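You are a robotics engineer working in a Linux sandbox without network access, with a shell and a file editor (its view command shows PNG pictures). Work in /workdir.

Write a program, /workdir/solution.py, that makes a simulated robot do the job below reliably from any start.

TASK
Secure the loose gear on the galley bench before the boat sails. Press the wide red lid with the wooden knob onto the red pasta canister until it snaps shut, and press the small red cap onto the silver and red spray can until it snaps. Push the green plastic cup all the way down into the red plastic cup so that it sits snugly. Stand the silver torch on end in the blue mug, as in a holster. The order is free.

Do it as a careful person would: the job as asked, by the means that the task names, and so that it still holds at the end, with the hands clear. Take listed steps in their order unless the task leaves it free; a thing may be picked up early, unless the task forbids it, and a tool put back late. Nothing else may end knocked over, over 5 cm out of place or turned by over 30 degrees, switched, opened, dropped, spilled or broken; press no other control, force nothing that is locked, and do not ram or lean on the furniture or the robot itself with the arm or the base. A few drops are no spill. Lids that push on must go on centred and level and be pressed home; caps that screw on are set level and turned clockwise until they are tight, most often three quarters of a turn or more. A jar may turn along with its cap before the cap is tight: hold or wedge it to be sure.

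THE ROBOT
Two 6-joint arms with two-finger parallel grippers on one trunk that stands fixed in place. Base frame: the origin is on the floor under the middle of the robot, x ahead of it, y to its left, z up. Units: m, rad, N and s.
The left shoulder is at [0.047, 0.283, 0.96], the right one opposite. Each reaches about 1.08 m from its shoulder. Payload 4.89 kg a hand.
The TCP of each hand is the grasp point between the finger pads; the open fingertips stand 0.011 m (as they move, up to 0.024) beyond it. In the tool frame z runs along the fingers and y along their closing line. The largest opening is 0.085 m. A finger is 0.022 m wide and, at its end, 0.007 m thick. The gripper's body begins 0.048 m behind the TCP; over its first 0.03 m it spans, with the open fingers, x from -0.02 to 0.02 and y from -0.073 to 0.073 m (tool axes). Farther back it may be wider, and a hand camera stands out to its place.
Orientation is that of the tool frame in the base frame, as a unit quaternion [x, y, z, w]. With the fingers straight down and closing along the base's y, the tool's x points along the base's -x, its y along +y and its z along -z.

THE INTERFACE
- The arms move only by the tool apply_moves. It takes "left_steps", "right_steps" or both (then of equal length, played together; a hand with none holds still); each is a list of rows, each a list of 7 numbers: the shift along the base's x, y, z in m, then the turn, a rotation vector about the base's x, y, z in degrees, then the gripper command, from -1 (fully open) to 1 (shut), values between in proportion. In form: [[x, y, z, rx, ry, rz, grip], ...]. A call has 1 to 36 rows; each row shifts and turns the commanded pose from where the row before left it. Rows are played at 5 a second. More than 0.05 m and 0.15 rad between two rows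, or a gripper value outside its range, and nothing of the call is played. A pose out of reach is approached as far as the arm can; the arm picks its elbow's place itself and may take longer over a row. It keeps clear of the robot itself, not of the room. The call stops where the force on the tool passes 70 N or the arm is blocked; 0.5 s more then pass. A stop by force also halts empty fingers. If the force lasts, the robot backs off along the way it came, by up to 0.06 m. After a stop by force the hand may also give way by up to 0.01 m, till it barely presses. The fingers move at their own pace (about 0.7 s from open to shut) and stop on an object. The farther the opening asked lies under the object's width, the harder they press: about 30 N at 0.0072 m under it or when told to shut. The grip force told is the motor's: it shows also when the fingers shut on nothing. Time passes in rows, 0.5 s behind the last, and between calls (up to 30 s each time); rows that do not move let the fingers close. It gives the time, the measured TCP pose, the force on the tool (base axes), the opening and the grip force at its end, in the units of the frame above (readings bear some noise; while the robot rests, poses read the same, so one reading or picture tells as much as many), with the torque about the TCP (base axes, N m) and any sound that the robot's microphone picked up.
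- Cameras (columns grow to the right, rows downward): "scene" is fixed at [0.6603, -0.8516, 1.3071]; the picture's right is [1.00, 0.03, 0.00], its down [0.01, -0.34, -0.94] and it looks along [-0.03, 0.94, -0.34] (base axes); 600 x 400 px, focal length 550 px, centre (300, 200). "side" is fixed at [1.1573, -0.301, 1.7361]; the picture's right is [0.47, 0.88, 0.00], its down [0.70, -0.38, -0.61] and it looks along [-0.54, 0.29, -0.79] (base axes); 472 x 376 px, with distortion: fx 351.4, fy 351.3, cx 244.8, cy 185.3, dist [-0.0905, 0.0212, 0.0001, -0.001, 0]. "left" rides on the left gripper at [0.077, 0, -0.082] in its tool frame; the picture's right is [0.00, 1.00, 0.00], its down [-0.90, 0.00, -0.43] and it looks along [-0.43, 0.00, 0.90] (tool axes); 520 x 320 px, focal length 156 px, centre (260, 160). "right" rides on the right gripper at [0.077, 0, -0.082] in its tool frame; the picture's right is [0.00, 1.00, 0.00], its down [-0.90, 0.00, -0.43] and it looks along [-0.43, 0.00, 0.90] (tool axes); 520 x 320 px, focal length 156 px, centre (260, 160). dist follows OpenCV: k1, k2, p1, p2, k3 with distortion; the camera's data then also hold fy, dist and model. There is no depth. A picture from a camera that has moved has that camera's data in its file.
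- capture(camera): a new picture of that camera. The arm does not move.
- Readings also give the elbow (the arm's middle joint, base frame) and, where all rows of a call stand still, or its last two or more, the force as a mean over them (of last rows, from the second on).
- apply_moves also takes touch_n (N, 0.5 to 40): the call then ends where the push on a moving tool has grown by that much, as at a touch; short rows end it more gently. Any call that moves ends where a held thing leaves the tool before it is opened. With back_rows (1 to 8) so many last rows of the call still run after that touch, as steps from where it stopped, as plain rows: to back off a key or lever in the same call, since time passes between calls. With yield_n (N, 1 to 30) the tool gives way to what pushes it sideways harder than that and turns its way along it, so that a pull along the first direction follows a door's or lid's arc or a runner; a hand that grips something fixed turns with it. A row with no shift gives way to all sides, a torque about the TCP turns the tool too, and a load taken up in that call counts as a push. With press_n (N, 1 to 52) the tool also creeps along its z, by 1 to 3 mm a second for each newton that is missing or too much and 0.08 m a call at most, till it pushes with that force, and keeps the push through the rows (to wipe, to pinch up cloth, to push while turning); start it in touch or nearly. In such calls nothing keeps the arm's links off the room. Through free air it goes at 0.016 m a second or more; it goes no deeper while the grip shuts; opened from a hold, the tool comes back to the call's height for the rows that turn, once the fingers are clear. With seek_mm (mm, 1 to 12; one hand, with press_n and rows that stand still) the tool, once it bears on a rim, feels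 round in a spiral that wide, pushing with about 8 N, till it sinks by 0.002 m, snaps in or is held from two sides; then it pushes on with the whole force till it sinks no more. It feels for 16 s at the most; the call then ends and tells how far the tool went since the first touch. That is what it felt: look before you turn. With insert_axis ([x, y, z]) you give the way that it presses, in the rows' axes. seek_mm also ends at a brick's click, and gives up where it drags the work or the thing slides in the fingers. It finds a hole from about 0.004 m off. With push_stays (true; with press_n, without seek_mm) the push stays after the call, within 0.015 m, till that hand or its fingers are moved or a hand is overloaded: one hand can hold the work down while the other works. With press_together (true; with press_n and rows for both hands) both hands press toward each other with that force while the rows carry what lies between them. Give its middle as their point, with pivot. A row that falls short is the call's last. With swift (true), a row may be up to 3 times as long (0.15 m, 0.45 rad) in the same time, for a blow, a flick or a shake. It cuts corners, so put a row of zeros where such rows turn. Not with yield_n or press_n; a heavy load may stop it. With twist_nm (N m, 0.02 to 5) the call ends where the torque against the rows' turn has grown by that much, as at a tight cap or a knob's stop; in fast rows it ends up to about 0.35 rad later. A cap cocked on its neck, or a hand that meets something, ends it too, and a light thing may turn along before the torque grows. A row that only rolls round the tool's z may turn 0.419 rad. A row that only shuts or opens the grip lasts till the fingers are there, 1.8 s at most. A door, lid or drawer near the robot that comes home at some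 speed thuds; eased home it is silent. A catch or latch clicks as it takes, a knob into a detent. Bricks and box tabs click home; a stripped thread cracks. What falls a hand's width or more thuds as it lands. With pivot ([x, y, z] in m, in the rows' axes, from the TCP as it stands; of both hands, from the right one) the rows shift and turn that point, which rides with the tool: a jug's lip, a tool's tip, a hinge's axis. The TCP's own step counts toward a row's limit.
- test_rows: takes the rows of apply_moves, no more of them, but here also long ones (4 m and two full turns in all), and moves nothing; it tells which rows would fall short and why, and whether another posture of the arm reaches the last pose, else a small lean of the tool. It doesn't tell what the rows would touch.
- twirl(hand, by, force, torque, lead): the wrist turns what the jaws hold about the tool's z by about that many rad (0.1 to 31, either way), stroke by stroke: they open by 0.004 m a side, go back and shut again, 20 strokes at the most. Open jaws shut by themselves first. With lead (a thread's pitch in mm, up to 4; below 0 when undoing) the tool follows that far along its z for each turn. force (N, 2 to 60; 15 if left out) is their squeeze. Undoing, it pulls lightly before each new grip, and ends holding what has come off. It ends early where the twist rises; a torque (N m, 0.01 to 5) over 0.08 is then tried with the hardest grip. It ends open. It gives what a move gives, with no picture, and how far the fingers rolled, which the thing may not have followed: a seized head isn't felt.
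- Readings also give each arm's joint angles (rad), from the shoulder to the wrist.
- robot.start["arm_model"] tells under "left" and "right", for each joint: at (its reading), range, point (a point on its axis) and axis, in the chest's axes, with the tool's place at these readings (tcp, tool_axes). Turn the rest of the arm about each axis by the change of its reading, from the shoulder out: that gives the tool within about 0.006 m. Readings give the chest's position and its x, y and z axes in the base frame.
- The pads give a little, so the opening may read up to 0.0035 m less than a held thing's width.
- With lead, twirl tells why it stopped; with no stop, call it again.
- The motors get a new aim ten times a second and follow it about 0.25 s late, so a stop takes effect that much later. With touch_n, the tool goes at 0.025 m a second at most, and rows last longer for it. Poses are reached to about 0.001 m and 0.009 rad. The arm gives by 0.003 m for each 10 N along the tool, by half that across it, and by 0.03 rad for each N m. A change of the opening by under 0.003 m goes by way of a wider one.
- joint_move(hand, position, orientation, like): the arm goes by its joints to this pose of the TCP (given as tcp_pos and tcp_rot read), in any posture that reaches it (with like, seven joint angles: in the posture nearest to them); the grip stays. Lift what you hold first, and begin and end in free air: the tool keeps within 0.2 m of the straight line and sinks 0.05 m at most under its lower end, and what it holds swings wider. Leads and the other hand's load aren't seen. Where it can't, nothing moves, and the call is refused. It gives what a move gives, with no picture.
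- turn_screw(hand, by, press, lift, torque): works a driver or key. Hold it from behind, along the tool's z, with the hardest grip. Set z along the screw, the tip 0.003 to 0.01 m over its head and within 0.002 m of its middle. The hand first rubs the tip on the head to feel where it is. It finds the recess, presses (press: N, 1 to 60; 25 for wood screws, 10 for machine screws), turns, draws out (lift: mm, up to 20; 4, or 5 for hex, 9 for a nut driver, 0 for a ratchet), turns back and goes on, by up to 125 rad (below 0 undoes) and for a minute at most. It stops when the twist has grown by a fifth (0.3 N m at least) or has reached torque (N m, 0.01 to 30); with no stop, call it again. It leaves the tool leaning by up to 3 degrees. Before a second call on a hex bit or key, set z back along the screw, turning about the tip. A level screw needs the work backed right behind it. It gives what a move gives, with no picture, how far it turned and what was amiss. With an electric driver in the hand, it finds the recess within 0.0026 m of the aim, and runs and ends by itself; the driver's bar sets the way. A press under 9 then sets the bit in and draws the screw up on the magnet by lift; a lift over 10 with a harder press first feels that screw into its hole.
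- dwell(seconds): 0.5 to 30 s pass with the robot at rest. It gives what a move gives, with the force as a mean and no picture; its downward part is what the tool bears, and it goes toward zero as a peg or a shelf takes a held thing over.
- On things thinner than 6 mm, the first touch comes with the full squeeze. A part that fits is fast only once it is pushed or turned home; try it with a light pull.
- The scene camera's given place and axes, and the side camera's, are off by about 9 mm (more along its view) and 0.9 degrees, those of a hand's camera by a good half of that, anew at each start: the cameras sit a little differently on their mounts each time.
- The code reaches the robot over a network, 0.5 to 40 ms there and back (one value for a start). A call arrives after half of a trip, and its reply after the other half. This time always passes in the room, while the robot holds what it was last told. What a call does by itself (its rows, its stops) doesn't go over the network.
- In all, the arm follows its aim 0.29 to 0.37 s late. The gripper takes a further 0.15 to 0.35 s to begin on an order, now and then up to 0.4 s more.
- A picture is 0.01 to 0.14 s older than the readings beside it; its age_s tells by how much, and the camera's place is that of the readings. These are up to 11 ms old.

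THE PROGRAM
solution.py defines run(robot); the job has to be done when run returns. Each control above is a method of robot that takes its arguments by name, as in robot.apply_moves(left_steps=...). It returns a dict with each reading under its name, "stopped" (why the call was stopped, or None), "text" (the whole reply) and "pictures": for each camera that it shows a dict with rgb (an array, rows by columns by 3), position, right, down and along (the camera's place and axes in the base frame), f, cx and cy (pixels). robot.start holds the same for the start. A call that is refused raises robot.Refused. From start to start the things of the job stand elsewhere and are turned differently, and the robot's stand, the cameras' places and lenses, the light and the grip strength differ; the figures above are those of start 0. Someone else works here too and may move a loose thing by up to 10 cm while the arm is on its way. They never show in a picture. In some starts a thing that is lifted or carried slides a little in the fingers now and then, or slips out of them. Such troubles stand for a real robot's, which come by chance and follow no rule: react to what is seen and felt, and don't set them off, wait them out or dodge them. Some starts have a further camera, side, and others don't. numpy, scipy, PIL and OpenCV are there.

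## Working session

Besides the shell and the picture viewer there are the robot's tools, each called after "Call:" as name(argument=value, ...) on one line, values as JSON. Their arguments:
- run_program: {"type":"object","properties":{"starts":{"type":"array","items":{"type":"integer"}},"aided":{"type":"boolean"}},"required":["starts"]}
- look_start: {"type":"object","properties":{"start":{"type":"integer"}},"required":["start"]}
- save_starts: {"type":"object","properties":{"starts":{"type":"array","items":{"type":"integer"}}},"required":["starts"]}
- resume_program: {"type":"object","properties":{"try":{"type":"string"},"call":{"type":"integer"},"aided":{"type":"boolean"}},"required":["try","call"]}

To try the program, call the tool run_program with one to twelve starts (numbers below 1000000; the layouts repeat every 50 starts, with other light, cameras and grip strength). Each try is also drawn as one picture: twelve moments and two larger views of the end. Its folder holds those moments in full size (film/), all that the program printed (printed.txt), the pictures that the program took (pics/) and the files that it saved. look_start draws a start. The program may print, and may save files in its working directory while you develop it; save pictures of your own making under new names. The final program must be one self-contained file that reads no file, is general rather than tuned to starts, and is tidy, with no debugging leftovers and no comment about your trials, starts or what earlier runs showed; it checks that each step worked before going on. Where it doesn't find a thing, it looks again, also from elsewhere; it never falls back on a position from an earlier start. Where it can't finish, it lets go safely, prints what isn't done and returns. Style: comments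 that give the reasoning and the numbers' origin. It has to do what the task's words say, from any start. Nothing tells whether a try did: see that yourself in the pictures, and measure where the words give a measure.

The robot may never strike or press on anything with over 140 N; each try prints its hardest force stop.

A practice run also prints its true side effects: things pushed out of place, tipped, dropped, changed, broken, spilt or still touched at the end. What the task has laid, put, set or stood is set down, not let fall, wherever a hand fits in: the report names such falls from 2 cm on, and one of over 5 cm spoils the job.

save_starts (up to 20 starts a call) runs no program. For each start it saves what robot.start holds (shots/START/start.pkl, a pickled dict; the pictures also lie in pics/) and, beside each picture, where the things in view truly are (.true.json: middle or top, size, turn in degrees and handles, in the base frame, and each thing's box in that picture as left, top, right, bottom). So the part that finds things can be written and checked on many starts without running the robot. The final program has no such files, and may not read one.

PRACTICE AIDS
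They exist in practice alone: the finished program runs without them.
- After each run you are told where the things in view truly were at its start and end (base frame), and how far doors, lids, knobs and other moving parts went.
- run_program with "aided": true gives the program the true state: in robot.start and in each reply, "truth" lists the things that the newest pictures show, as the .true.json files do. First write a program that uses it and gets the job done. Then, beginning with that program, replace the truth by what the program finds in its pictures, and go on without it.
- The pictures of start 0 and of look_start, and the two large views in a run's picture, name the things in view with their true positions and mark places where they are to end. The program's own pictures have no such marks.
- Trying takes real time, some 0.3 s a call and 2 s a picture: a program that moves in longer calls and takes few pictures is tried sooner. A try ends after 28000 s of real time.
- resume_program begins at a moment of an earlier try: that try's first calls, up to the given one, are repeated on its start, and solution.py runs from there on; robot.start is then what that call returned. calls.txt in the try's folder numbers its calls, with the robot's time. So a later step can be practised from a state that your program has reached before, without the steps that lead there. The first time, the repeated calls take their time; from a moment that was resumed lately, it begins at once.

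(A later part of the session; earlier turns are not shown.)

```bash
cd /workdir && cat src/00_head.py src/10_things.py src/20_vision.py
```

```text
"""Secure the loose gear on the galley bench: two snap lids, two cups and a torch.

Every thing of the job is a solid of revolution of known profile.  The hand
cameras find the things by their outlines, and the same outlines calibrate the
cameras' mounts.  Each step then chooses a hand and a grasp that reach and keep
clear, looks again on the way in, measures the thing in the fingers, sets it
down by touch and presses it home.

Units are m, rad and N; places are in the base frame.
"""
from contextlib import suppress
from dataclasses import dataclass
from itertools import islice, product

import cv2
import numpy as np
from scipy import ndimage
from scipy.linalg import block_diag
from scipy.spatial.transform import Rotation

BENCH = 0.86                      # height of the bench top
FULL_OPENING = 0.085
UP = np.array([0.0, 0.0, 1.0])
HANDS = ("left", "right")


def unit(v):
    return v / np.maximum(np.linalg.norm(v, axis=-1, keepdims=True), 1e-9)


def dot(a, b):
    return np.sum(a * b, axis=-1)


def ramp(x, low, high):
    """0 below low, 1 above high and linear between."""
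    return np.clip((x - low) / (high - low), 0.0, 1.0)


def turn(rotation_vector):
    return Rotation.from_rotvec(rotation_vector).as_matrix()


def level(angle):
    """The horizontal direction at this angle from the base's x."""
    angle = np.asarray(angle, float)
    return np.stack([np.cos(angle), np.sin(angle), np.zeros_like(angle)], axis=-1)


def bearing(v):
    return np.arctan2(v[1], v[0])


# ---------------------------------------------------------------- the things

class Kind:
    """A solid of revolution.  All its measures are given in mm and kept in m.

    The profile lists (height, radius) from the foot up.  The outline borders on the colour
    up to the height painted.  creases are the profile's corners that show as a line whenever
    they face the camera.  A handle stands out that far, on any side.
    """

    def __init__(self, name, profile, colour, painted=1000, creases=(), handle=0):
        self.name, self.colour, self.creases = name, colour, creases
        self.painted, self.handle = painted / 1000, handle / 1000
        self.z, self.r = np.array(profile, float).T / 1000
        self.height, self.radius = self.z[-1], self.r.max()
        # Outward normals (axial, radial) of the foot, each band of the wall and the top.
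        walls = unit(np.c_[-np.diff(self.r), np.diff(self.z)])
        self.normals = np.vstack([[-1, 0], walls, [1, 0]])


# The profiles are the things' own measures, as their outlines give them from close by.
CUP_PROFILE = [(0, 26), (4, 28.7), (100, 36.4)]
CANISTER = Kind("pasta canister", [(0, 51), (2, 52.8), (135, 52.5)], "red", painted=134, creases=(2,))
LID = Kind("canister lid", [(0, 54.7), (14, 54.8), (19, 50), (26, 5), (32, 5), (35, 9.5), (39, 10.5), (43, 7)],
           "red", painted=20)
CAN = Kind("spray can", [(0, 32), (125.5, 31.9), (138, 26.6), (146, 16), (150, 15.7), (150.1, 8), (161, 7.7)],
           "silver", painted=0, creases=(1, 4))
CAP = Kind("spray can cap", [(0, 31.7), (41, 31.8), (46, 28)], "red")
RED_CUP = Kind("red cup", CUP_PROFILE, "red", creases=(2,))
GREEN_CUP = Kind("green cup", CUP_PROFILE, "green", creases=(2,))
MUG = Kind("blue mug", [(0, 37), (5, 40), (78, 42.4)], "blue", painted=77, creases=(2,), handle=33)
TORCH = Kind("torch", [(0, 21.5), (40, 21.5), (62, 14), (166, 14)], "silver", painted=0)


@dataclass
class Thing:
    kind: Kind
    foot: np.ndarray      # middle of the foot (of the torch: of its lens)
    axis: np.ndarray      # unit vector from the foot to the top

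    def at(self, height):
        return self.foot + height * self.axis

    @property
    def middle(self):
        return self.at(self.kind.height / 2)

    @property
    def upright(self):
        return self.axis[2] > 0.9

    def moved(self, rotation, shift):
        """The same thing after x -> rotation @ x + shift."""
        return Thing(self.kind, rotation @ self.foot + shift, rotation @ self.axis)

    def distance(self, points, with_handle=False):
        """Distance of points from the surface, negative inside; hollows count as solid."""
        offset = points - self.foot
        z = offset @ self.axis
        radial = np.sqrt(np.maximum(dot(offset, offset) - z * z, 0.0))
        beside = radial - np.interp(z, self.kind.z, self.kind.r) - with_handle * self.kind.handle
        beyond = np.maximum(-z, z - self.kind.height)
        return np.hypot(np.maximum(beside, 0), np.maximum(beyond, 0)) + np.minimum(np.maximum(beside, beyond), 0)

    def surface(self):
        """Rings of points on the wall, at most 0.03 apart."""
        heights = np.linspace(0, self.kind.height, 2 + int(self.kind.height / 0.03))
        ring = level(np.arange(12) * np.pi / 6) @ Rotation.align_vectors([self.axis], [UP])[0].as_matrix().T
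        return np.vstack([self.at(h) + np.interp(h, self.kind.z, self.kind.r) * ring for h in heights])


def laid(kind, place, yaw):
    """A thing on its side with its middle over the place and its top toward the yaw."""
    # It rests on the line that touches its profile on both sides of its middle.
    slopes = np.linspace(-0.15, 0.15, 61)
    heights = np.max(kind.r - slopes[:, None] * (kind.z - kind.height / 2), axis=1)
    axis = unit(level(yaw) + slopes[heights.argmin()] * UP)
    return Thing(kind, np.append(place[:2], BENCH + heights.min()) - kind.height / 2 * axis, axis)


def outline(kind, feet, axes, eye, gap):
    """The outlines that an eye sees of many placements of a kind, a point about every gap.

    Gives, for each point: the placement's index, the point's height on the thing, the point,
    and the outward normal of the plane through the eye and the outline there.
    """
    to_eye = eye - feet
    above = dot(to_eye, axes)[:, None]
    toward = to_eye - above * axes
    away = np.maximum(np.linalg.norm(toward, axis=1), 1e-6)[:, None]
    toward = toward / away
    parts = []      # height, radius, angle from the eye's side, tangent (axial, radial, round), shown

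    # A corner of the profile is on the outline where only one of its two faces is seen.
    # Tangents run counterclockwise as the eye sees them.
    for i, (z, r) in enumerate(zip(kind.z, kind.r)):
        lower, upper = kind.normals[i], kind.normals[i + 1]
        if lower[1] * upper[0] - lower[0] * upper[1] < 0:
            continue                                     # a groove hides behind its faces
        count = max(4, int(2 * np.pi * r / gap))
        phi = (np.arange(count) + 0.5) * 2 * np.pi / count
        sees_lower, sees_upper = (n[1] * (away * np.cos(phi) - r) + n[0] * (above - z) > 0 for n in (lower, upper))
        shown = (sees_lower != sees_upper) | (sees_lower & (i in kind.creases))
        parts.append((z, r, phi, 0.0, 0.0, np.where(sees_lower, -1.0, 1.0), shown))
    # A band of the wall is on the outline along the two lines where the sight grazes it.
    for i, (nz, nr) in enumerate(kind.normals[1:-1]):
        dz, dr = kind.z[i + 1] - kind.z[i], kind.r[i + 1] - kind.r[i]
        count = int(round(dz / gap))
        share = (np.arange(count) + 0.5) / max(count, 1)
        cosine = (kind.r[i] - nz * (above - kind.z[i]) / nr) / away
        for side in (1, -1):
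            parts.append((kind.z[i] + share * dz, kind.r[i] + share * dr, side * np.arccos(np.clip(cosine, -1, 1)),
                          side * dz, side * dr, 0.0, np.abs(cosine) < 1))
    *columns, shown = (np.concatenate(c, axis=1) for c in zip(*(np.broadcast_arrays(*p) for p in parts)))
    which = np.nonzero(shown)[0]
    z, r, phi, axial, radial, around = (column[shown][:, None] for column in columns)
    axis, toward, beside = axes[which], toward[which], np.cross(axes, toward)[which]
    cos, sin = np.cos(phi), np.sin(phi)
    outward = cos * toward + sin * beside
    points = feet[which] + z * axis + r * outward
    tangents = axial * axis + radial * outward + around * (cos * beside - sin * toward)
    return which, z[:, 0], points, np.cross(points - eye, tangents)
# ---------------------------------------------------------------- pictures

SIGHT = 0.55          # farther off, a hand camera has under 0.3 pixels to the mm


def finger_reach(opening):
    """How far the fingertips stand beyond the TCP: 0.011 m wide open, 0.024 m shut."""
    return 0.024 - 0.013 * (opening / FULL_OPENING) ** 2.5


def picture_pose(picture):
    return np.array(picture["position"], float), np.array([picture[k] for k in ("right", "down", "along")], float).T


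class Camera:
    """A hand camera: its lens, its told place on the tool, and how far it truly sits from there."""

    def __init__(self, picture, tcp, tool):
        eye, axes = picture_pose(picture)
        self.place, self.axes = tool.T @ (eye - tcp), tool.T @ axes
        self.focal, self.shape = picture["f"], picture["rgb"].shape[:2]
        self.centre = np.array([picture["cx"], picture["cy"]]) - 0.5   # pixels count from their middles
        self.error = np.zeros(6)       # shift and rotation vector, in the camera's axes


class Sight:
    """What a hand camera would have before it at a pose of the tool, with these things about."""

    def __init__(self, camera, tcp, tool, opening, things):
        self.camera, self.tcp, self.tool, self.opening, self.things = camera, tcp, tool, opening, things

    @property
    def eye(self):
        return self.tcp + self.tool @ (self.camera.place + self.camera.axes @ self.camera.error[:3])

    @property
    def axes(self):
        return self.tool @ self.camera.axes @ turn(self.camera.error[3:])

    def project(self, points):
        local = (points - self.eye) @ self.axes
        return self.camera.focal * local[..., :2] / np.maximum(local[..., 2:], 1e-3) + self.camera.centre

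    def sees(self, points):
        """Whether the points are ahead of the camera and near enough to make things out."""
        rays = points - self.eye
        return (np.linalg.norm(rays, axis=-1) < SIGHT) & (unit(rays) @ self.axes[:, 2] > 0.35)

    def others(self, kind):
        return [thing for thing in self.things if thing.kind is not kind]

    def clear(self, things=()):
        """1 where the picture shows the room; 0 on the border, the own fingers and these things."""
        half, tip = self.opening / 2, finger_reach(self.opening)
        # Each part is the hull of rectangles (half width in x, y from, y to, z) in the tool frame.
        pad = [(0.012, half, half + 0.008, tip), (0.014, half, half + 0.016, tip - 0.038)]
        links = [(0.019, half - 0.004, half + 0.022, tip - 0.038), (0.02, 0.006, 0.075, -0.085)]
        palm = [(0.021, 0.0, 0.03, -0.051), (0.038, 0.0, 0.038, -0.075)]
        hulls = [self.tcp + [(x, side * y, z) for w, *ys, z in part for x in (-w, w) for y in ys] @ self.tool.T
                 for part, side in product((pad, links, palm), (1, -1))]
        eye, ahead = self.eye, self.axes[:, 2]
        hulls += [outline(t.kind, t.foot[None], t.axis[None], eye, 0.01)[2] for t in things]
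        clear = np.zeros(self.camera.shape, np.uint8)
        clear[1:-1, 1:-1] = 1
        for points in hulls:
            points = points[(points - eye) @ ahead > 0.01]
            if len(points):
                cv2.fillConvexPoly(clear, cv2.convexHull(self.project(points).astype(np.int32)), 0)
        return cv2.erode(clear, np.ones((5, 5), np.uint8))

    def trace(self, kind, feet, axes, gap, clear):
        """The outlines in the clear part of the picture: placement, height, point, pixel, outward direction."""
        which, heights, points, normals = outline(kind, feet, axes, self.eye, gap)
        pixels = self.project(points)
        seen = pick(clear, pixels) > 0
        return which[seen], heights[seen], points[seen], pixels[seen], unit(normals[seen] @ self.axes[:, :2])

    def shows(self, thing):
        """The part of a thing's outline that nothing hides: points, pixels, outward directions."""
        _, _, points, pixels, out = self.trace(thing.kind, thing.foot[None], thing.axis[None], 0.003, self.clear())
        rays = points[:, None] + np.linspace(0.02, 0.9, 30)[:, None] * (self.eye - points)[:, None]
        free = self.sees(points)
        for other in self.others(thing.kind):
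            free &= other.distance(rays).min(axis=1, initial=1.0) > 0.002
        return points[free], pixels[free], out[free]


class View(Sight):
    """A picture of a hand camera, with what the searches need of it."""

    def __init__(self, camera, picture, opening, things):
        eye, axes = picture_pose(picture)
        tool = axes @ camera.axes.T
        super().__init__(camera, eye - tool @ camera.place, tool, opening, things)

        # The bench is the bright, nearly grey part of any picture: it sets white.
        rgb = picture["rgb"].astype(np.float32)
        grey = rgb[(rgb.min(axis=2) > 0.7 * rgb.max(axis=2)) & (rgb.max(axis=2) > 90)]
        red, green, blue = cv2.split(rgb / (np.median(grey, axis=0) if len(grey) > 500 else 200.0))
        self.tones = cv2.merge([(red + green + blue) / 3, red - green, blue - green])
        value = np.maximum(np.maximum(red, green), blue) + 0.05
        dx, dy = (cv2.Sobel(blur(self.tones, 0.6), -1, *order, scale=1 / 8) for order in ((1, 0), (0, 1)))
        steep = dot(dx, dx) + dot(dy, dy)
        # The way that edges run, as a doubled angle, so that crossing edges cancel in a blur.
        self.grain = cv2.merge([dot(dx, dx) - dot(dy, dy), 2 * dot(dx, dy)]) / (steep + 0.03 ** 2)[..., None]
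        busy, greyish = ramp(np.sqrt(steep), 0.015, 0.045), ramp(np.abs(red - blue) / value, 0.4, 0.2)
        self.colours = {
            # Varnished wood is as far from grey as the red things, but has more green than blue.
            "red": ramp((red - green) / value, 0.15, 0.4) * ramp((blue - green) / value, -0.22, -0.1),
            "green": ramp((green - np.maximum(red, blue)) / value, 0.05, 0.2),
            "blue": ramp((blue - red) / value, 0.1, 0.3),
            # Bare metal is grey like the bench, but full of highlights.
            "silver": greyish * busy,
        }
        plain = (busy < 0.5) & (np.abs(self.tones[..., 1:]).max(axis=2) < 0.15) & (self.tones[..., 0] > 0.45)
        self.bare = cv2.erode(plain.astype(np.uint8), np.ones((5, 5), np.uint8))


def blur(image, width):
    return cv2.GaussianBlur(image, (0, 0), width)


def pick(image, pixels):
    """The nearest pixels' values; beyond the picture, those of its border."""
    column = np.clip(pixels[..., 0] + 0.5, 0, image.shape[1] - 1).astype(int)
    row = np.clip(pixels[..., 1] + 0.5, 0, image.shape[0] - 1).astype(int)
    return image[row, column]


# ---------------------------------------------------------------- fitting outlines to edges

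# How a thing may differ from its given pose: rows of (shift, rotation vector).
ON_BENCH = np.diag([0.05, 0.05, 0, 0, 0, 0.5])
LOOSE = np.diag([0.01, 0.01, 0.01, 0.15, 0.15, 0])
ON_MOUNT = np.array([0.005] * 3 + [0.008] * 3)          # a camera: about 5 mm and half a degree


def edges(view, thing, reach):
    """Looks for the thing's edge within reach pixels of each outline point that nothing hides.

    Gives the points, their outward pixel directions, how far out the edge lies and how sure it is.
    """
    points, pixels, out = view.shows(thing)
    if not len(points):
        return points, out, np.zeros(0), np.zeros(0)
    step = 0.25
    offsets = np.arange(-reach - 2, reach + 2 + step, step)
    across = (pixels[:, None] + offsets[:, None] * out[:, None]).astype(np.float32)
    tones = cv2.remap(view.tones, across, None, cv2.INTER_CUBIC, borderMode=cv2.BORDER_REPLICATE)
    # Shadows and gloss shift a coloured thing's brightness edge, but not its colour edge.
    weights = [1.0 if thing.kind.colour == "silver" else 0.35, 1.0, 1.0]
    slope = np.linalg.norm(ndimage.gaussian_filter1d(tones, 0.6 / step, axis=1, order=1) * weights, axis=2) / step
    crests = (slope > np.roll(slope, 1, axis=1)) & (slope >= np.roll(slope, -1, axis=1)) & (np.abs(offsets) <= reach)
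    merit = crests * slope * np.exp(-0.5 * (offsets / reach) ** 2)
    rows, best = np.arange(len(points)), np.clip(merit.argmax(axis=1), 1, len(offsets) - 2)
    before, top, after = (slope[rows, best + k] for k in (-1, 0, 1))
    vertex = np.clip(0.5 * (before - after) / np.minimum(before - 2 * top + after, -1e-9), -1, 1)
    return points, out, offsets[best] + step * vertex, ramp(merit[rows, best], 0.01, 0.05)


def fit(things, views, freedom=ON_BENCH, cameras=(), reaches=(5, 3, 2, 2, 2)):
    """Moves the things, and the given cameras on their mounts, till the outlines lie on the edges.

    Gives the things as fitted, each with its support: the share of its outline that then
    has an edge within a pixel, or from close by within the profile's own error of 1.2 mm.
    """
    things = list(things)
    scale = block_diag(*[freedom.T] * len(things), *[np.diag(ON_MOUNT)] * len(cameras))
    gone = np.concatenate([np.zeros(6 * len(things))] + [camera.error / ON_MOUNT for camera in cameras])
    for reach in reaches:
        parts = []
        for view, (k, thing) in product(views, enumerate(things)):
            points, out, miss, sure = edges(view, thing, reach)
            # How the outline moves along its normal, in pixels, as the point moves in space.
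            axes, rays = view.axes, points - view.eye
            local = rays @ axes
            push = view.camera.focal / local[:, 2:] * np.c_[out, -dot(out, local[:, :2]) / local[:, 2]] @ axes.T
            slope = np.zeros((len(points), len(scale)))
            slope[:, 6 * k:6 * k + 6] = np.c_[push, np.cross(points - thing.middle, push)]
            if view.camera in cameras:
                m = 6 * (len(things) + cameras.index(view.camera))
                slope[:, m:m + 6] = -np.c_[push @ axes, np.cross(rays, push) @ axes]
            slack = np.maximum(0.0012 * view.camera.focal / local[:, 2], 1.0)
            parts.append((slope @ scale, miss, sure, slack, np.full(len(miss), k)))
        slope, miss, sure, slack, owner = (np.concatenate(column) for column in zip(*parts))
        step = np.zeros(len(scale))
        for width in reach * np.array([1.0, 0.5, 0.3, 0.25]):      # Cauchy weights, ever narrower
            weighted = slope.T * sure / (1 + ((miss - slope @ step) / width) ** 2)
            step = np.linalg.solve(weighted @ slope + np.eye(len(scale)), weighted @ miss - gone)
        gone += step
        changes = (scale @ step).reshape(-1, 6)
        for k, (thing, change) in enumerate(zip(things, changes)):
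            rotation = turn(change[3:])
            things[k] = thing.moved(rotation, thing.middle + change[:3] - rotation @ thing.middle)
        for camera, change in zip(cameras, changes[len(things):]):
            camera.error += change
    good = sure * (np.abs(miss - slope @ step) < slack)
    return [(thing, good[owner == k].sum() / max(np.sum(owner == k), 30)) for k, thing in enumerate(things)]


# ---------------------------------------------------------------- searching

def likeness(kind, feet, axes, views, slack, masked=True):
    """For each placement, how well the pictures show the kind there, up to 1.

    An edge runs along the outline and, where the thing is painted, its colour lies inside
    and not outside.  slack is how many pixels the outline may be off.
    """
    gap = 0.003 * slack ** 1.5
    total, count = np.zeros((2, len(feet)))
    for view in views:
        near = np.nonzero(view.sees(feet + kind.height / 2 * axes))[0]
        clear = view.clear(view.others(kind) if masked else ())
        which, heights, _, pixels, out = view.trace(kind, feet[near], axes[near], gap, clear)
        doubled = np.c_[out[:, 0] ** 2 - out[:, 1] ** 2, 2 * out[:, 0] * out[:, 1]]
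        edge = dot(pick(blur(view.grain, slack / 2), pixels), doubled)
        colour = blur(view.colours[kind.colour], slack / 2)
        contrast = pick(colour, pixels - slack * out) * (1 - pick(colour, pixels + (slack + 1) * out))
        total += np.bincount(near[which], np.where(heights < kind.painted, contrast * (1 + edge) / 2, edge), len(feet))
        count += np.bincount(near[which], minlength=len(feet))
    return total / (count + 0.1 / gap)      # 0.1 m of outline in doubt: a glimpse can't be sure


def grid(low, high, cell, height):
    xs, ys = np.meshgrid(*(np.arange(a, b, cell) for a, b in zip(low, high)), indexing="ij")
    return np.stack([xs, ys, np.full_like(xs, height)], axis=-1)


def peaks(places, scores, count, apart):
    """The indices of the best scores whose places lie that far apart."""
    best, scores = [], scores.copy()
    while len(best) < count and scores.max(initial=0) > 0:
        best.append(scores.argmax())
        scores[np.linalg.norm(places - places[best[-1]], axis=1) < apart] = 0
    return best


def standing(kind, views, low, high, axis=UP):
    """The likeliest places for a kind to stand between two corners of the bench, best first."""
    places = grid(low, high, 0.016, BENCH + kind.height * (axis[2] < 0)).reshape(-1, 3)
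    around = np.array(list(product((-1, 0, 1), (-1, 0, 1), [0])))
    for slack, count, apart, step in ((4, 40, 0.02, 0.008), (3, 20, 0.02, 0.004), (2, 4, 0.04, 0)):
        scores = likeness(kind, places, np.tile(axis, (len(places), 1)), views, slack)
        feet = places[peaks(places, scores, count, apart)]
        places = (feet[:, None] + step * around).reshape(-1, 3)
    return [Thing(kind, foot, axis) for foot in feet]


def lying(kind, views, low, high):
    """The likeliest ways for a kind to lie between two corners of the bench.

    A lying thing is low, so the pictures agree on it in a plan at the height of its axis.
    There it is a patch of its colour that ends on all sides, unlike the rack or the cloth.
    """
    cell, margin = 0.004, 0.12
    points = grid(np.subtract(low, margin), np.add(high, margin), cell, BENCH + 0.9 * kind.radius)
    total, weight = np.zeros((2, *points.shape[:2]))
    for view in views:
        pixels, rays = view.project(points), points - view.eye
        seen = pick(view.clear(view.others(kind)), pixels) * view.sees(points) / dot(rays, rays)
        total, weight = total + seen * pick(view.colours[kind.colour], pixels), weight + seen
    plan, known = total / np.maximum(weight, 1e-6), (weight > 0).astype(float)

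    def mean(window):
        sums, counts = (cv2.filter2D(image, -1, window.astype(float)) for image in (plan, known))
        return sums / np.maximum(counts, 0.7 * window.sum())

    offsets = grid([-margin] * 2, [margin + cell / 2] * 2, cell, 0)
    yaws, scores = np.radians(np.arange(0, 180, 7.5)), []
    for yaw in yaws:
        along, across = offsets @ level(yaw), offsets @ level(yaw + np.pi / 2)
        beyond, beside = np.abs(along) - kind.height / 2, np.abs(across) - kind.r.mean()
        rim = np.abs(np.maximum(beyond, beside) - 0.02) < 0.01
        sides = [(beside > beyond) & (across > 0), (beside > beyond) & (across < 0), beyond > beside]
        scores.append(mean((beyond < 0) & (beside < 0)) - np.max([mean(rim & side) for side in sides], axis=0))
    inner = np.all((points[..., :2] >= low) & (points[..., :2] <= high), axis=-1)
    places, yaws, scores = points[inner], yaws[np.argmax(scores, axis=0)][inner], np.max(scores, axis=0)[inner]
    # Shadows blur the patch, so the outline has the last word on its place and on which end is which.
    steps, found = np.arange(-2, 3), []
    for i in peaks(places, scores, 4, 0.06):
        shifts = [0.008 * a * level(yaws[i]) + 0.004 * b * level(yaws[i] + np.pi / 2) for a, b in product(steps, steps)]
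        found += likeliest([laid(kind, places[i] + shift, yaws[i] + 0.1 * swing + flip)
                            for shift, swing, flip in product(shifts, steps, (0, np.pi))], views)[:2]
    return found


def likeliest(poses, views):
    """Of many poses of one thing, a few unlike ones that the pictures show best."""
    kind, feet, axes = poses[0].kind, np.array([p.foot for p in poses]), np.array([p.axis for p in poses])
    scores = likeness(kind, feet, axes, views, 3, masked=False)
    return [poses[i] for i in peaks(np.c_[feet, feet + kind.height * axes], scores, 4, 0.012)]


def perched(kind, target, seat, views):
    """The likeliest ways for a kind to sit on its target: home, skewed on the rim, or leaning inside."""
    skews = [(0, 0), (0.008, 0), (0.02, 0), (0, 0.1), (0.008, 0.2), (0.008, -0.2), (0.014, -0.45)]
    poses = [Thing(kind, target.at(height) + away * way, unit(UP + slope * way))
             for height, way, (away, slope) in product(np.arange(seat, target.kind.height + 0.004, 0.007),
                                                       level(np.arange(12) * np.pi / 6), skews)]
    return poses[:1] + likeliest(poses, views)


def covering(thing, views):
    """How much of a painted thing's top shows its colour.  It tells a lid from the bare rim below it."""
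    kind = thing.kind
    ring = thing.at(min(kind.height, kind.painted)) + 0.6 * kind.radius * level(np.arange(12) * np.pi / 6)
    shares = [pick(view.colours[kind.colour], pixels)[pick(view.clear(), pixels) > 0]
              for view in views for pixels in [view.project(ring)]]
    return np.concatenate(shares + [[0.0]]).mean() if kind.painted else 1.0


def best_of(candidates, views, freedom=ON_BENCH, reaches=(5, 3, 2, 2, 2)):
    """Fits each candidate to the pictures; gives the best and how sure it is, up to 1."""
    best, sureness = None, 0.0
    for candidate in candidates:
        (thing, support), = fit([candidate], views, freedom, reaches=reaches)
        look = likeness(thing.kind, thing.foot[None], thing.axis[None], views, 2, masked=False)[0]
        if support * look > sureness ** 2:
            best, sureness = thing, np.sqrt(support * look)
    return best, sureness


def refit(thing, rivals, view, freedom=ON_BENCH):
    """Fits a thing where it is thought to be, unless the picture clearly favours one of the rival poses."""
    seen, sure = best_of([thing], [view], freedom)
    other, surer = best_of(likeliest(rivals, [view]), [view], freedom)
    return (other, surer) if surer > sure + 0.08 else (seen or thing, sure)


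class Clutter:
    """Where things other than the job's may stand on the bench, and how high.

    The bench is free where the pictures show it bare, or agree on a flat pattern like the
    cloth's.  What is dark or hidden counts as clutter too, so it is shunned, not forbidden.
    """

    CELL, LOW, HIGH = 0.004, (0.1, -0.9), (1.3, 0.9)

    def __init__(self, views, things):
        floor = grid(self.LOW, self.HIGH, self.CELL, BENCH)
        seen, bare, patterns = [], [], []
        for view in views:
            pixels = view.project(floor)
            brightness = pick(view.tones[..., 0], pixels)
            seen.append(pick(view.clear(things), pixels) * view.sees(floor))
            bare.append(seen[-1] * pick(view.bare, pixels))
            patterns.append(seen[-1] * (blur(brightness, 1.0) - blur(brightness, 3.0)))
        votes, everyone = 0, sum(patterns)
        for plain, own in zip(bare, patterns):
            rest = everyone - own
            agreement = blur(own * rest, 3.0) / np.sqrt(blur(own * own, 3.0) * blur(rest * rest, 3.0) + 1e-8)
            votes = votes + (plain | (agreement > 0.75))
        taken = votes <= 0.4 * sum(seen)
        for thing in things:                   # these are known better, and will move
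            taken &= thing.distance(floor + 0.01 * UP, with_handle=True) > 0.03
        # The dish rack is the tallest clutter within reach; the bottles stand along the back.
        ahead = floor[..., 0]
        self.heights = ndimage.median_filter(taken, 7) * np.where(ahead < 1.04, 0.12, 0.26)
        # Near the robot there is only the low rail of the bench's edge, and then its own stand.
        self.heights[ahead < 0.6] = 0.01
        self.heights[ahead < 0.25] = 0.26
        self.heights = ndimage.maximum_filter(self.heights, 7)

    def top(self, points):
        return BENCH + pick(self.heights.T, (points[..., :2] - self.LOW) / self.CELL)
```

```bash
cd /workdir && cat src/30_arm.py src/40_plan.py
```

```text
# ---------------------------------------------------------------- the arms
#
# The fingers always close along a level line, so a pose is (x, y, z, yaw, lean): the fingers
# point down, leaning toward the yaw, and the camera rides on the side away from the yaw.

class Trouble(Exception):
    """A step did not go as planned, and has to be begun again from a fresh look."""


def tool_axes(poses):
    yaw, lean = poses[..., 3], poses[..., 4, None]
    along, closing = level(yaw) * np.sin(lean) - UP * np.cos(lean), level(yaw + np.pi / 2)
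    return np.stack([np.cross(closing, along), closing, along], axis=-1)


def raised(poses, height):
    return poses + np.multiply.outer(height, [0, 0, 1, 0, 0])


def between(start, end, shares):
    return start + np.multiply.outer(shares, end - start)


def posture(hand, poses):
    """The elbow-up posture for each pose: joint angles (NaN out of reach), and points of wrist and forearm.

    The lengths are those of robot.start["arm_model"].  The left arm mirrors the right one.
    """
    mirror = np.array([1, -1 if hand == "left" else 1, 1])
    base, upper, fore, offset = np.array([0.06, -0.42, 0.96]), 0.425, 0.392, 0.134
    tool = tool_axes(poses) * mirror[:, None]
    x, z = tool[..., 0], tool[..., 2]
    wrist = poses[:, :3] * mirror - 0.242 * z - base
    with np.errstate(invalid="ignore"):
        swing = np.arctan2(wrist[:, 1], wrist[:, 0]) - np.arcsin(offset / np.hypot(wrist[:, 0], wrist[:, 1]))
        ahead, side = level(swing), level(swing + np.pi / 2)
        link = unit(np.cross(z, side))
        knuckle = wrist - 0.1 * link
        out, up = dot(knuckle, ahead), knuckle[:, 2]
        elbow = np.arccos((out ** 2 + up ** 2 - upper ** 2 - fore ** 2) / (2 * upper * fore))
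    shoulder = np.arctan2(out, up) - np.arctan2(fore * np.sin(elbow), upper + fore * np.cos(elbow))
    pitch = (shoulder + elbow + np.arctan2(link[:, 2], dot(link, ahead)) + 1.3) % (2 * np.pi) - 1.3
    roll = np.arctan2(-dot(x, np.cross(z, link)), -dot(x, link))
    angles = np.c_[swing, shoulder, elbow, pitch, np.arccos(dot(z, side)), roll]
    bend, end = upper * (np.sin(shoulder)[:, None] * ahead + np.cos(shoulder)[:, None] * UP), knuckle - offset * side
    points = np.stack([wrist, knuckle, (knuckle + end) / 2, *between(end, bend, [0, 0.16, 0.32, 0.5])], axis=1)
    return angles, np.nan_to_num((points + base) * mirror)


# The joints' ranges, less 0.15 rad; the elbow and the wrist's middle joint keep off their dead points.
JOINT_RANGES = np.array([(-2.8, 2.8), (-1.5, 1.8), (0.25, 2.7), (-1.0, 4.6), (0.35, 2.8), (-2.9, 2.9)])
WRIST_RADIUS = 0.062
# The hand as balls (x, y, z, radius) in the tool frame: links, palm, body, camera and its rod.
HAND_BALLS = np.array([(0, 0.053, -0.058, 0.022), (0, -0.053, -0.058, 0.022), (0, 0.035, -0.088, 0.026),
                       (0, -0.035, -0.088, 0.026), (0, 0, -0.075, 0.025), (0, 0, -0.12, 0.042), (0, 0, -0.18, 0.045),
                       (0.083, 0, -0.094, 0.026), (0.05, 0, -0.12, 0.022), (-0.038, 0, -0.105, 0.024)])


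def finger_balls(opening):
    tip = finger_reach(opening)
    return np.array([(0, side * (opening / 2 + out), tip - back, radius) for side in (1, -1)
                     for out, back, radius in ((0.003, 0.01, 0.011), (0.008, 0.028, 0.013), (0.014, 0.046, 0.017))])


class Arm:
    """One arm with its camera and what it holds."""

    def __init__(self, robot, hand):
        self.robot, self.hand = robot, hand
        self.reading = robot.start
        self.grip = -1.0
        self.held = None              # the thing in the fingers, in the tool frame
        self.heard = ""               # the sounds since this was last cleared
        self.camera = Camera(robot.start["pictures"][hand], self.tcp, self.tool)

    def read(self, name):
        return np.array(self.reading[f"{self.hand}_{name}"], float)

    @property
    def tcp(self):
        return self.read("tcp_pos")

    @property
    def tool(self):
        return Rotation.from_quat(self.read("tcp_rot")).as_matrix()

    @property
    def opening(self):
        return float(np.clip(self.read("gripper_width"), 0, FULL_OPENING))

    @property
    def pose(self):
        tool = self.tool
        yaw = bearing(tool[:, 1]) - np.pi / 2
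        return np.array([*self.tcp, yaw, np.arctan2(tool[:, 2] @ level(yaw), -tool[2, 2])])

    @property
    def load(self):
        """The held thing in the base frame."""
        return self.held.moved(self.tool, self.tcp)

    @property
    def safe_height(self):
        """The TCP's height at which the hand and its load clear the capped can, the tallest thing."""
        hang = self.tcp[2] - self.load.surface()[:, 2].min() if self.held else 0.0
        return BENCH + 0.21 + max(hang, 0.05)

    def hold(self, thing):
        self.held = thing.moved(self.tool.T, -self.tool.T @ self.tcp)

    def send(self, rows, **options):
        """Plays rows of (shift, turn); gives why they were stopped, or None."""
        steps = [[*map(float, row), self.grip] for row in rows]
        self.reading = self.robot.apply_moves(**{f"{self.hand}_steps": steps}, **options)
        self.heard += str(self.reading.get("heard", ""))
        return self.reading["stopped"]

    def follow(self, poses, **options):
        """Goes from the measured pose through these, one to a row; gives why it was stopped, or None."""
        places = np.vstack([self.tcp, poses[:, :3]])
        tools = Rotation.from_matrix(np.concatenate([self.tool[None], tool_axes(poses)]))
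        rows = np.c_[np.diff(places, axis=0), (tools[1:] * tools[:-1].inv()).as_rotvec(degrees=True)]
        for first in range(0, len(rows), 36):
            stopped = self.send(rows[first:first + 36], **options)
            if stopped:
                return stopped
        return None

    def path(self, corners):
        """Poses along straight legs through the corners.  Each leg is eased, so that it ends true."""
        start = self.pose
        start[3] += 2 * np.pi * np.round((corners[0][3] - start[3]) / (2 * np.pi))
        legs = []
        for end in corners:
            # The fastest row stays within four fifths of a row's limits, 0.05 m and 0.15 rad.
            size = max(np.linalg.norm((end - start)[:3]) / 0.04, np.linalg.norm((end - start)[3:]) / 0.11)
            speeds = np.ones(2 + int(np.ceil(size)))
            for k, share in ((1, 0.67), (0, 0.33)):
                speeds[k] = speeds[-1 - k] = share
            if size > 0.01:
                legs.append(between(start, end, np.cumsum(speeds) / speeds.sum()))
            start = end
        return np.vstack(legs + [start])

    def move(self, *corners, guard=None):
        """Goes through the corners.  With a guard (N) it goes slowly, and a touch is trouble."""
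        for _ in range(3):
            stopped = self.follow(self.path(corners), **({"touch_n": guard} if guard else {}))
            if stopped and "left the tool" in stopped and self.held is None:
                continue                      # said of a thing that has only been pressed
            if stopped:
                raise Trouble(f"the {self.hand} arm was stopped: {stopped}")
            break
        if np.linalg.norm(self.tcp - corners[-1][:3]) > 0.015:
            raise Trouble(f"the {self.hand} arm fell short")

    def settle(self, pose):
        """Takes out the last millimetres."""
        for _ in range(3):
            if np.linalg.norm(self.tcp - pose[:3]) > 0.0007:
                self.move(pose)

    def push(self, depth, force, step):
        """Goes straight down by steps till the push has grown by the force; gives whether it met anything."""
        count = int(np.clip(np.ceil(depth / step), 1, 36))
        stopped = self.send([(0, 0, -depth / count, 0, 0, 0)] * count, touch_n=force)
        if stopped and "left the tool" in stopped:
            raise Trouble(f"the {self.hand} hand lost its hold")
        # A weak grip slides before it gives the whole force.
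        return bool(stopped) or self.read("wrist_force")[2] > 4

    def seek(self):
        """Feels round on a rim, 5 mm wide, till the load sinks."""
        self.send(np.zeros((5, 6)), press_n=12, seek_mm=5, insert_axis=[0, 0, -1])

    def set_opening(self, opening):
        self.grip = float(np.clip(1 - 2 * opening / FULL_OPENING, -1, 1))
        self.send(np.zeros((1, 6)))           # such a row lasts till the fingers are there


# ---------------------------------------------------------------- choosing poses

@dataclass(frozen=True)
class Job:
    """A thing to be put on or into another.  Heights count from each one's foot."""
    text: str
    kind: Kind
    target: Kind
    seat: float           # the height on the target where the thing's foot ends
    hold: float           # the height where the fingers take the thing
    width: float          # how wide it is there
    room: float           # how far below that the fingertips may reach
    opening: float        # of the fingers, on their way in and out
    push: float           # the force that brings it home
    lead: float           # how far above its seat the target already guides it
    tips: tuple = None    # for pressing on top of it: the fingers' opening and the height they meet
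    snaps: bool = False


# The torch stands on its wide head, and is held just behind its switch, where its weight
# twists it least in the fingers.
JOBS = [
    Job("press the wide lid onto the pasta canister", LID, CANISTER, seat=0.1215, hold=0.038, width=0.021,
        room=0.0115, opening=0.06, push=15, lead=0.008, tips=(0.045, 0.023), snaps=True),
    Job("press the cap onto the spray can", CAP, CAN, seat=0.13, hold=0.026, width=0.066,
        room=0.02, opening=FULL_OPENING, push=22, lead=0.008, tips=(0.01, 0.046), snaps=True),
    Job("stand the torch in the mug", TORCH, MUG, seat=0.004, hold=0.106, width=0.028,
        room=0.022, opening=0.07, push=2.5, lead=0.03),
    Job("push the green cup into the red cup", GREEN_CUP, RED_CUP, seat=0.0445, hold=0.092, width=0.0735,
        room=0.03, opening=FULL_OPENING, push=18, lead=0.052, tips=(0.066, 0.1)),
]
YAWS = np.radians(np.arange(0, 360, 10))
LEANS = np.radians(np.arange(-75, 76, 7.5))


def strain(hand, poses, opening, things, clutter, held=None, handled=()):
    """How ill each pose suits the arm: 0 is easy, infinite is out of reach or in collision.

    held is a thing in the tool frame.  The things in handled stand in for those of their
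    kinds; the fingers and the held thing may touch them, and the hand may come closer.
    """
    angles, wrist = posture(hand, poses)
    margins = np.nan_to_num(np.minimum(angles - JOINT_RANGES[:, 0], JOINT_RANGES[:, 1] - angles), nan=-1).min(axis=1)
    balls = [HAND_BALLS, finger_balls(opening)]
    if held:
        balls.append(np.pad(held.surface(), ((0, 0), (0, 1))))
    balls = np.vstack(balls)
    centres = np.concatenate([wrist, poses[:, None, :3] + balls[:, :3] @ tool_axes(poses).transpose(0, 2, 1)], axis=1)
    radii = np.append([WRIST_RADIUS] * wrist.shape[1], balls[:, 3])
    body = wrist.shape[1] + len(HAND_BALLS)
    gaps = (centres[:, :body, 2] - radii[:body] - BENCH).min(axis=1)
    for thing in things:
        if all(thing.kind is not other.kind for other in handled):
            gaps = np.minimum(gaps, (thing.distance(centres, with_handle=True) - radii).min(axis=1))
    for thing in handled:
        gaps = np.minimum(gaps, 2 * (thing.distance(centres[:, :body], with_handle=True) - radii[:body]).min(axis=1))
    cost = ramp(margins, 0.4, 0) ** 2 + 3 * ramp(gaps, 0.035, 0) ** 2
    if clutter:
        spread = np.where(np.arange(len(radii)) < body, 0.7 * radii, radii + 0.01)[:, None]
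        tops = np.array([clutter.top(centres + spread * way) for way in level(np.arange(4) * np.pi / 2)])
        sunk = ramp((tops > BENCH) * (tops + 0.015 + radii - centres[..., 2]), 0, 0.04)
        cost += 0.5 * sunk[..., :body].max(axis=0).sum(axis=1)
        # A thing must be taken where it is, but the fingers can choose its freer sides.
        cost += 2 * sunk[..., body:body + 6].mean(axis=(0, 2)) if handled else sunk[..., body:].max(axis=(0, 2))
    return np.where((margins > 0) & (gaps > 0.003), cost, np.inf)


def highest(hand, pose, height):
    """The pose raised to a height, or as near to it as the arm reaches."""
    poses = raised(pose, np.linspace(0, max(height - pose[2], 0), 20))
    reached = np.nan_to_num(posture(hand, poses)[0][:, 2]) > JOINT_RANGES[2, 0] + 0.1
    return poses[max(np.cumprod(reached).sum() - 1, 0)]


def route(hand, start, goal, cost_of):
    """The cheapest way to a pose: straight up, across, straight down.  Gives its corners, or None.

    The last joint can't turn all round, so the yaw may have to go the long way.  At the end of
    its reach the arm may have to draw in first, and a leaning hand to straighten before it turns.
    """
    best, best_cost = None, np.inf
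    nearest = np.round((start[3] - goal[3]) / (2 * np.pi))
    shoulder = np.array([0.06, 0.42 if hand == "left" else -0.42])
    for vias, turns, rise in product(([], [0.5], [0.2, 0.8]), (0, 1, -1), (0, 0.03, 0.06, 0.1, 0.15)):
        end = goal + [0, 0, 0, 2 * np.pi * (nearest + turns), 0]
        height = max(start[2], end[2]) + rise
        first, last = highest(hand, start, height), highest(hand, end, height)
        middles = between(first, last, vias)
        middles[:, 2] = height
        offsets = middles[:, :2] - shoulder
        middles[:, :2] = shoulder + unit(offsets) * np.minimum(np.linalg.norm(offsets, axis=1, keepdims=True), 0.7)
        if len(vias) == 2:
            middles[:, 3:] = (start[3], 0), (end[3], 0)
        corners = [start, first, *middles, last, end]
        sizes = np.linalg.norm(np.diff(corners, axis=0) * [1, 1, 1, 0.12, 0.2], axis=1)
        if sizes.sum() >= best_cost or abs(end[3] - start[3]) > 7:
            continue
        poses = np.vstack([between(a, b, np.linspace(0, 1, 2 + int(size / 0.015)))
                           for a, b, size in zip(corners, corners[1:], sizes)])
        costs = cost_of(poses)
        # The arm is at the start already: if that is tight, it only must not get worse.
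        leaving = np.cumprod(np.isinf(costs)).astype(bool) & (np.arange(len(poses)) < 2 + sizes[0] / 0.015)
        cost = sizes.sum() + 0.1 * costs[~leaving].sum()
        if cost < best_cost and np.nanmax(np.abs(np.diff(posture(hand, poses)[0], axis=0))) < 1:
            best, best_cost = corners, cost
    return best


def square_yaws(thing):
    """The yaws at which the fingers close square to a thing's axis: all, if it is upright."""
    yaws = bearing(thing.axis) + YAWS
    return yaws[np.abs(level(yaws + np.pi / 2) @ thing.axis) < 0.1]


def grasps(job, thing):
    """The poses from which the fingers can take the thing."""
    point = thing.at(job.hold)
    room = job.room if thing.upright else point[2] - BENCH - 0.003
    poses = np.array([(*point, yaw, lean) for yaw, lean in product(square_yaws(thing), LEANS)])
    # Draw back till the fingertips' lower corners (a finger is 0.022 m wide) clear what lies below.
    sin, cos = np.abs(np.sin(poses[:, 4])), np.cos(poses[:, 4])
    back = np.maximum(finger_reach(job.width) - (room - 0.011 * sin) / cos, 0)
    poses[:, :3] -= back[:, None] * tool_axes(poses)[..., 2]
    return poses[back < finger_reach(job.width) - 0.004]


def in_tool(thing, pose):
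    tool = tool_axes(pose)
    return thing.moved(tool.T, -tool.T @ pose[:3])


def placings(held, goal):
    """The poses that bring a held thing into the goal's place, one for each of its square yaws."""
    poses = np.zeros((len(square_yaws(goal)), 5))
    poses[:, 3] = square_yaws(goal)
    lean = np.arctan2(-held.axis[0], -held.axis[2]) - np.arctan2(level(poses[:, 3]) @ goal.axis, goal.axis[2])
    poses[:, 4] = (lean + np.pi) % (2 * np.pi) - np.pi
    poses[:, :3] = goal.foot - tool_axes(poses) @ held.foot
    return poses
```

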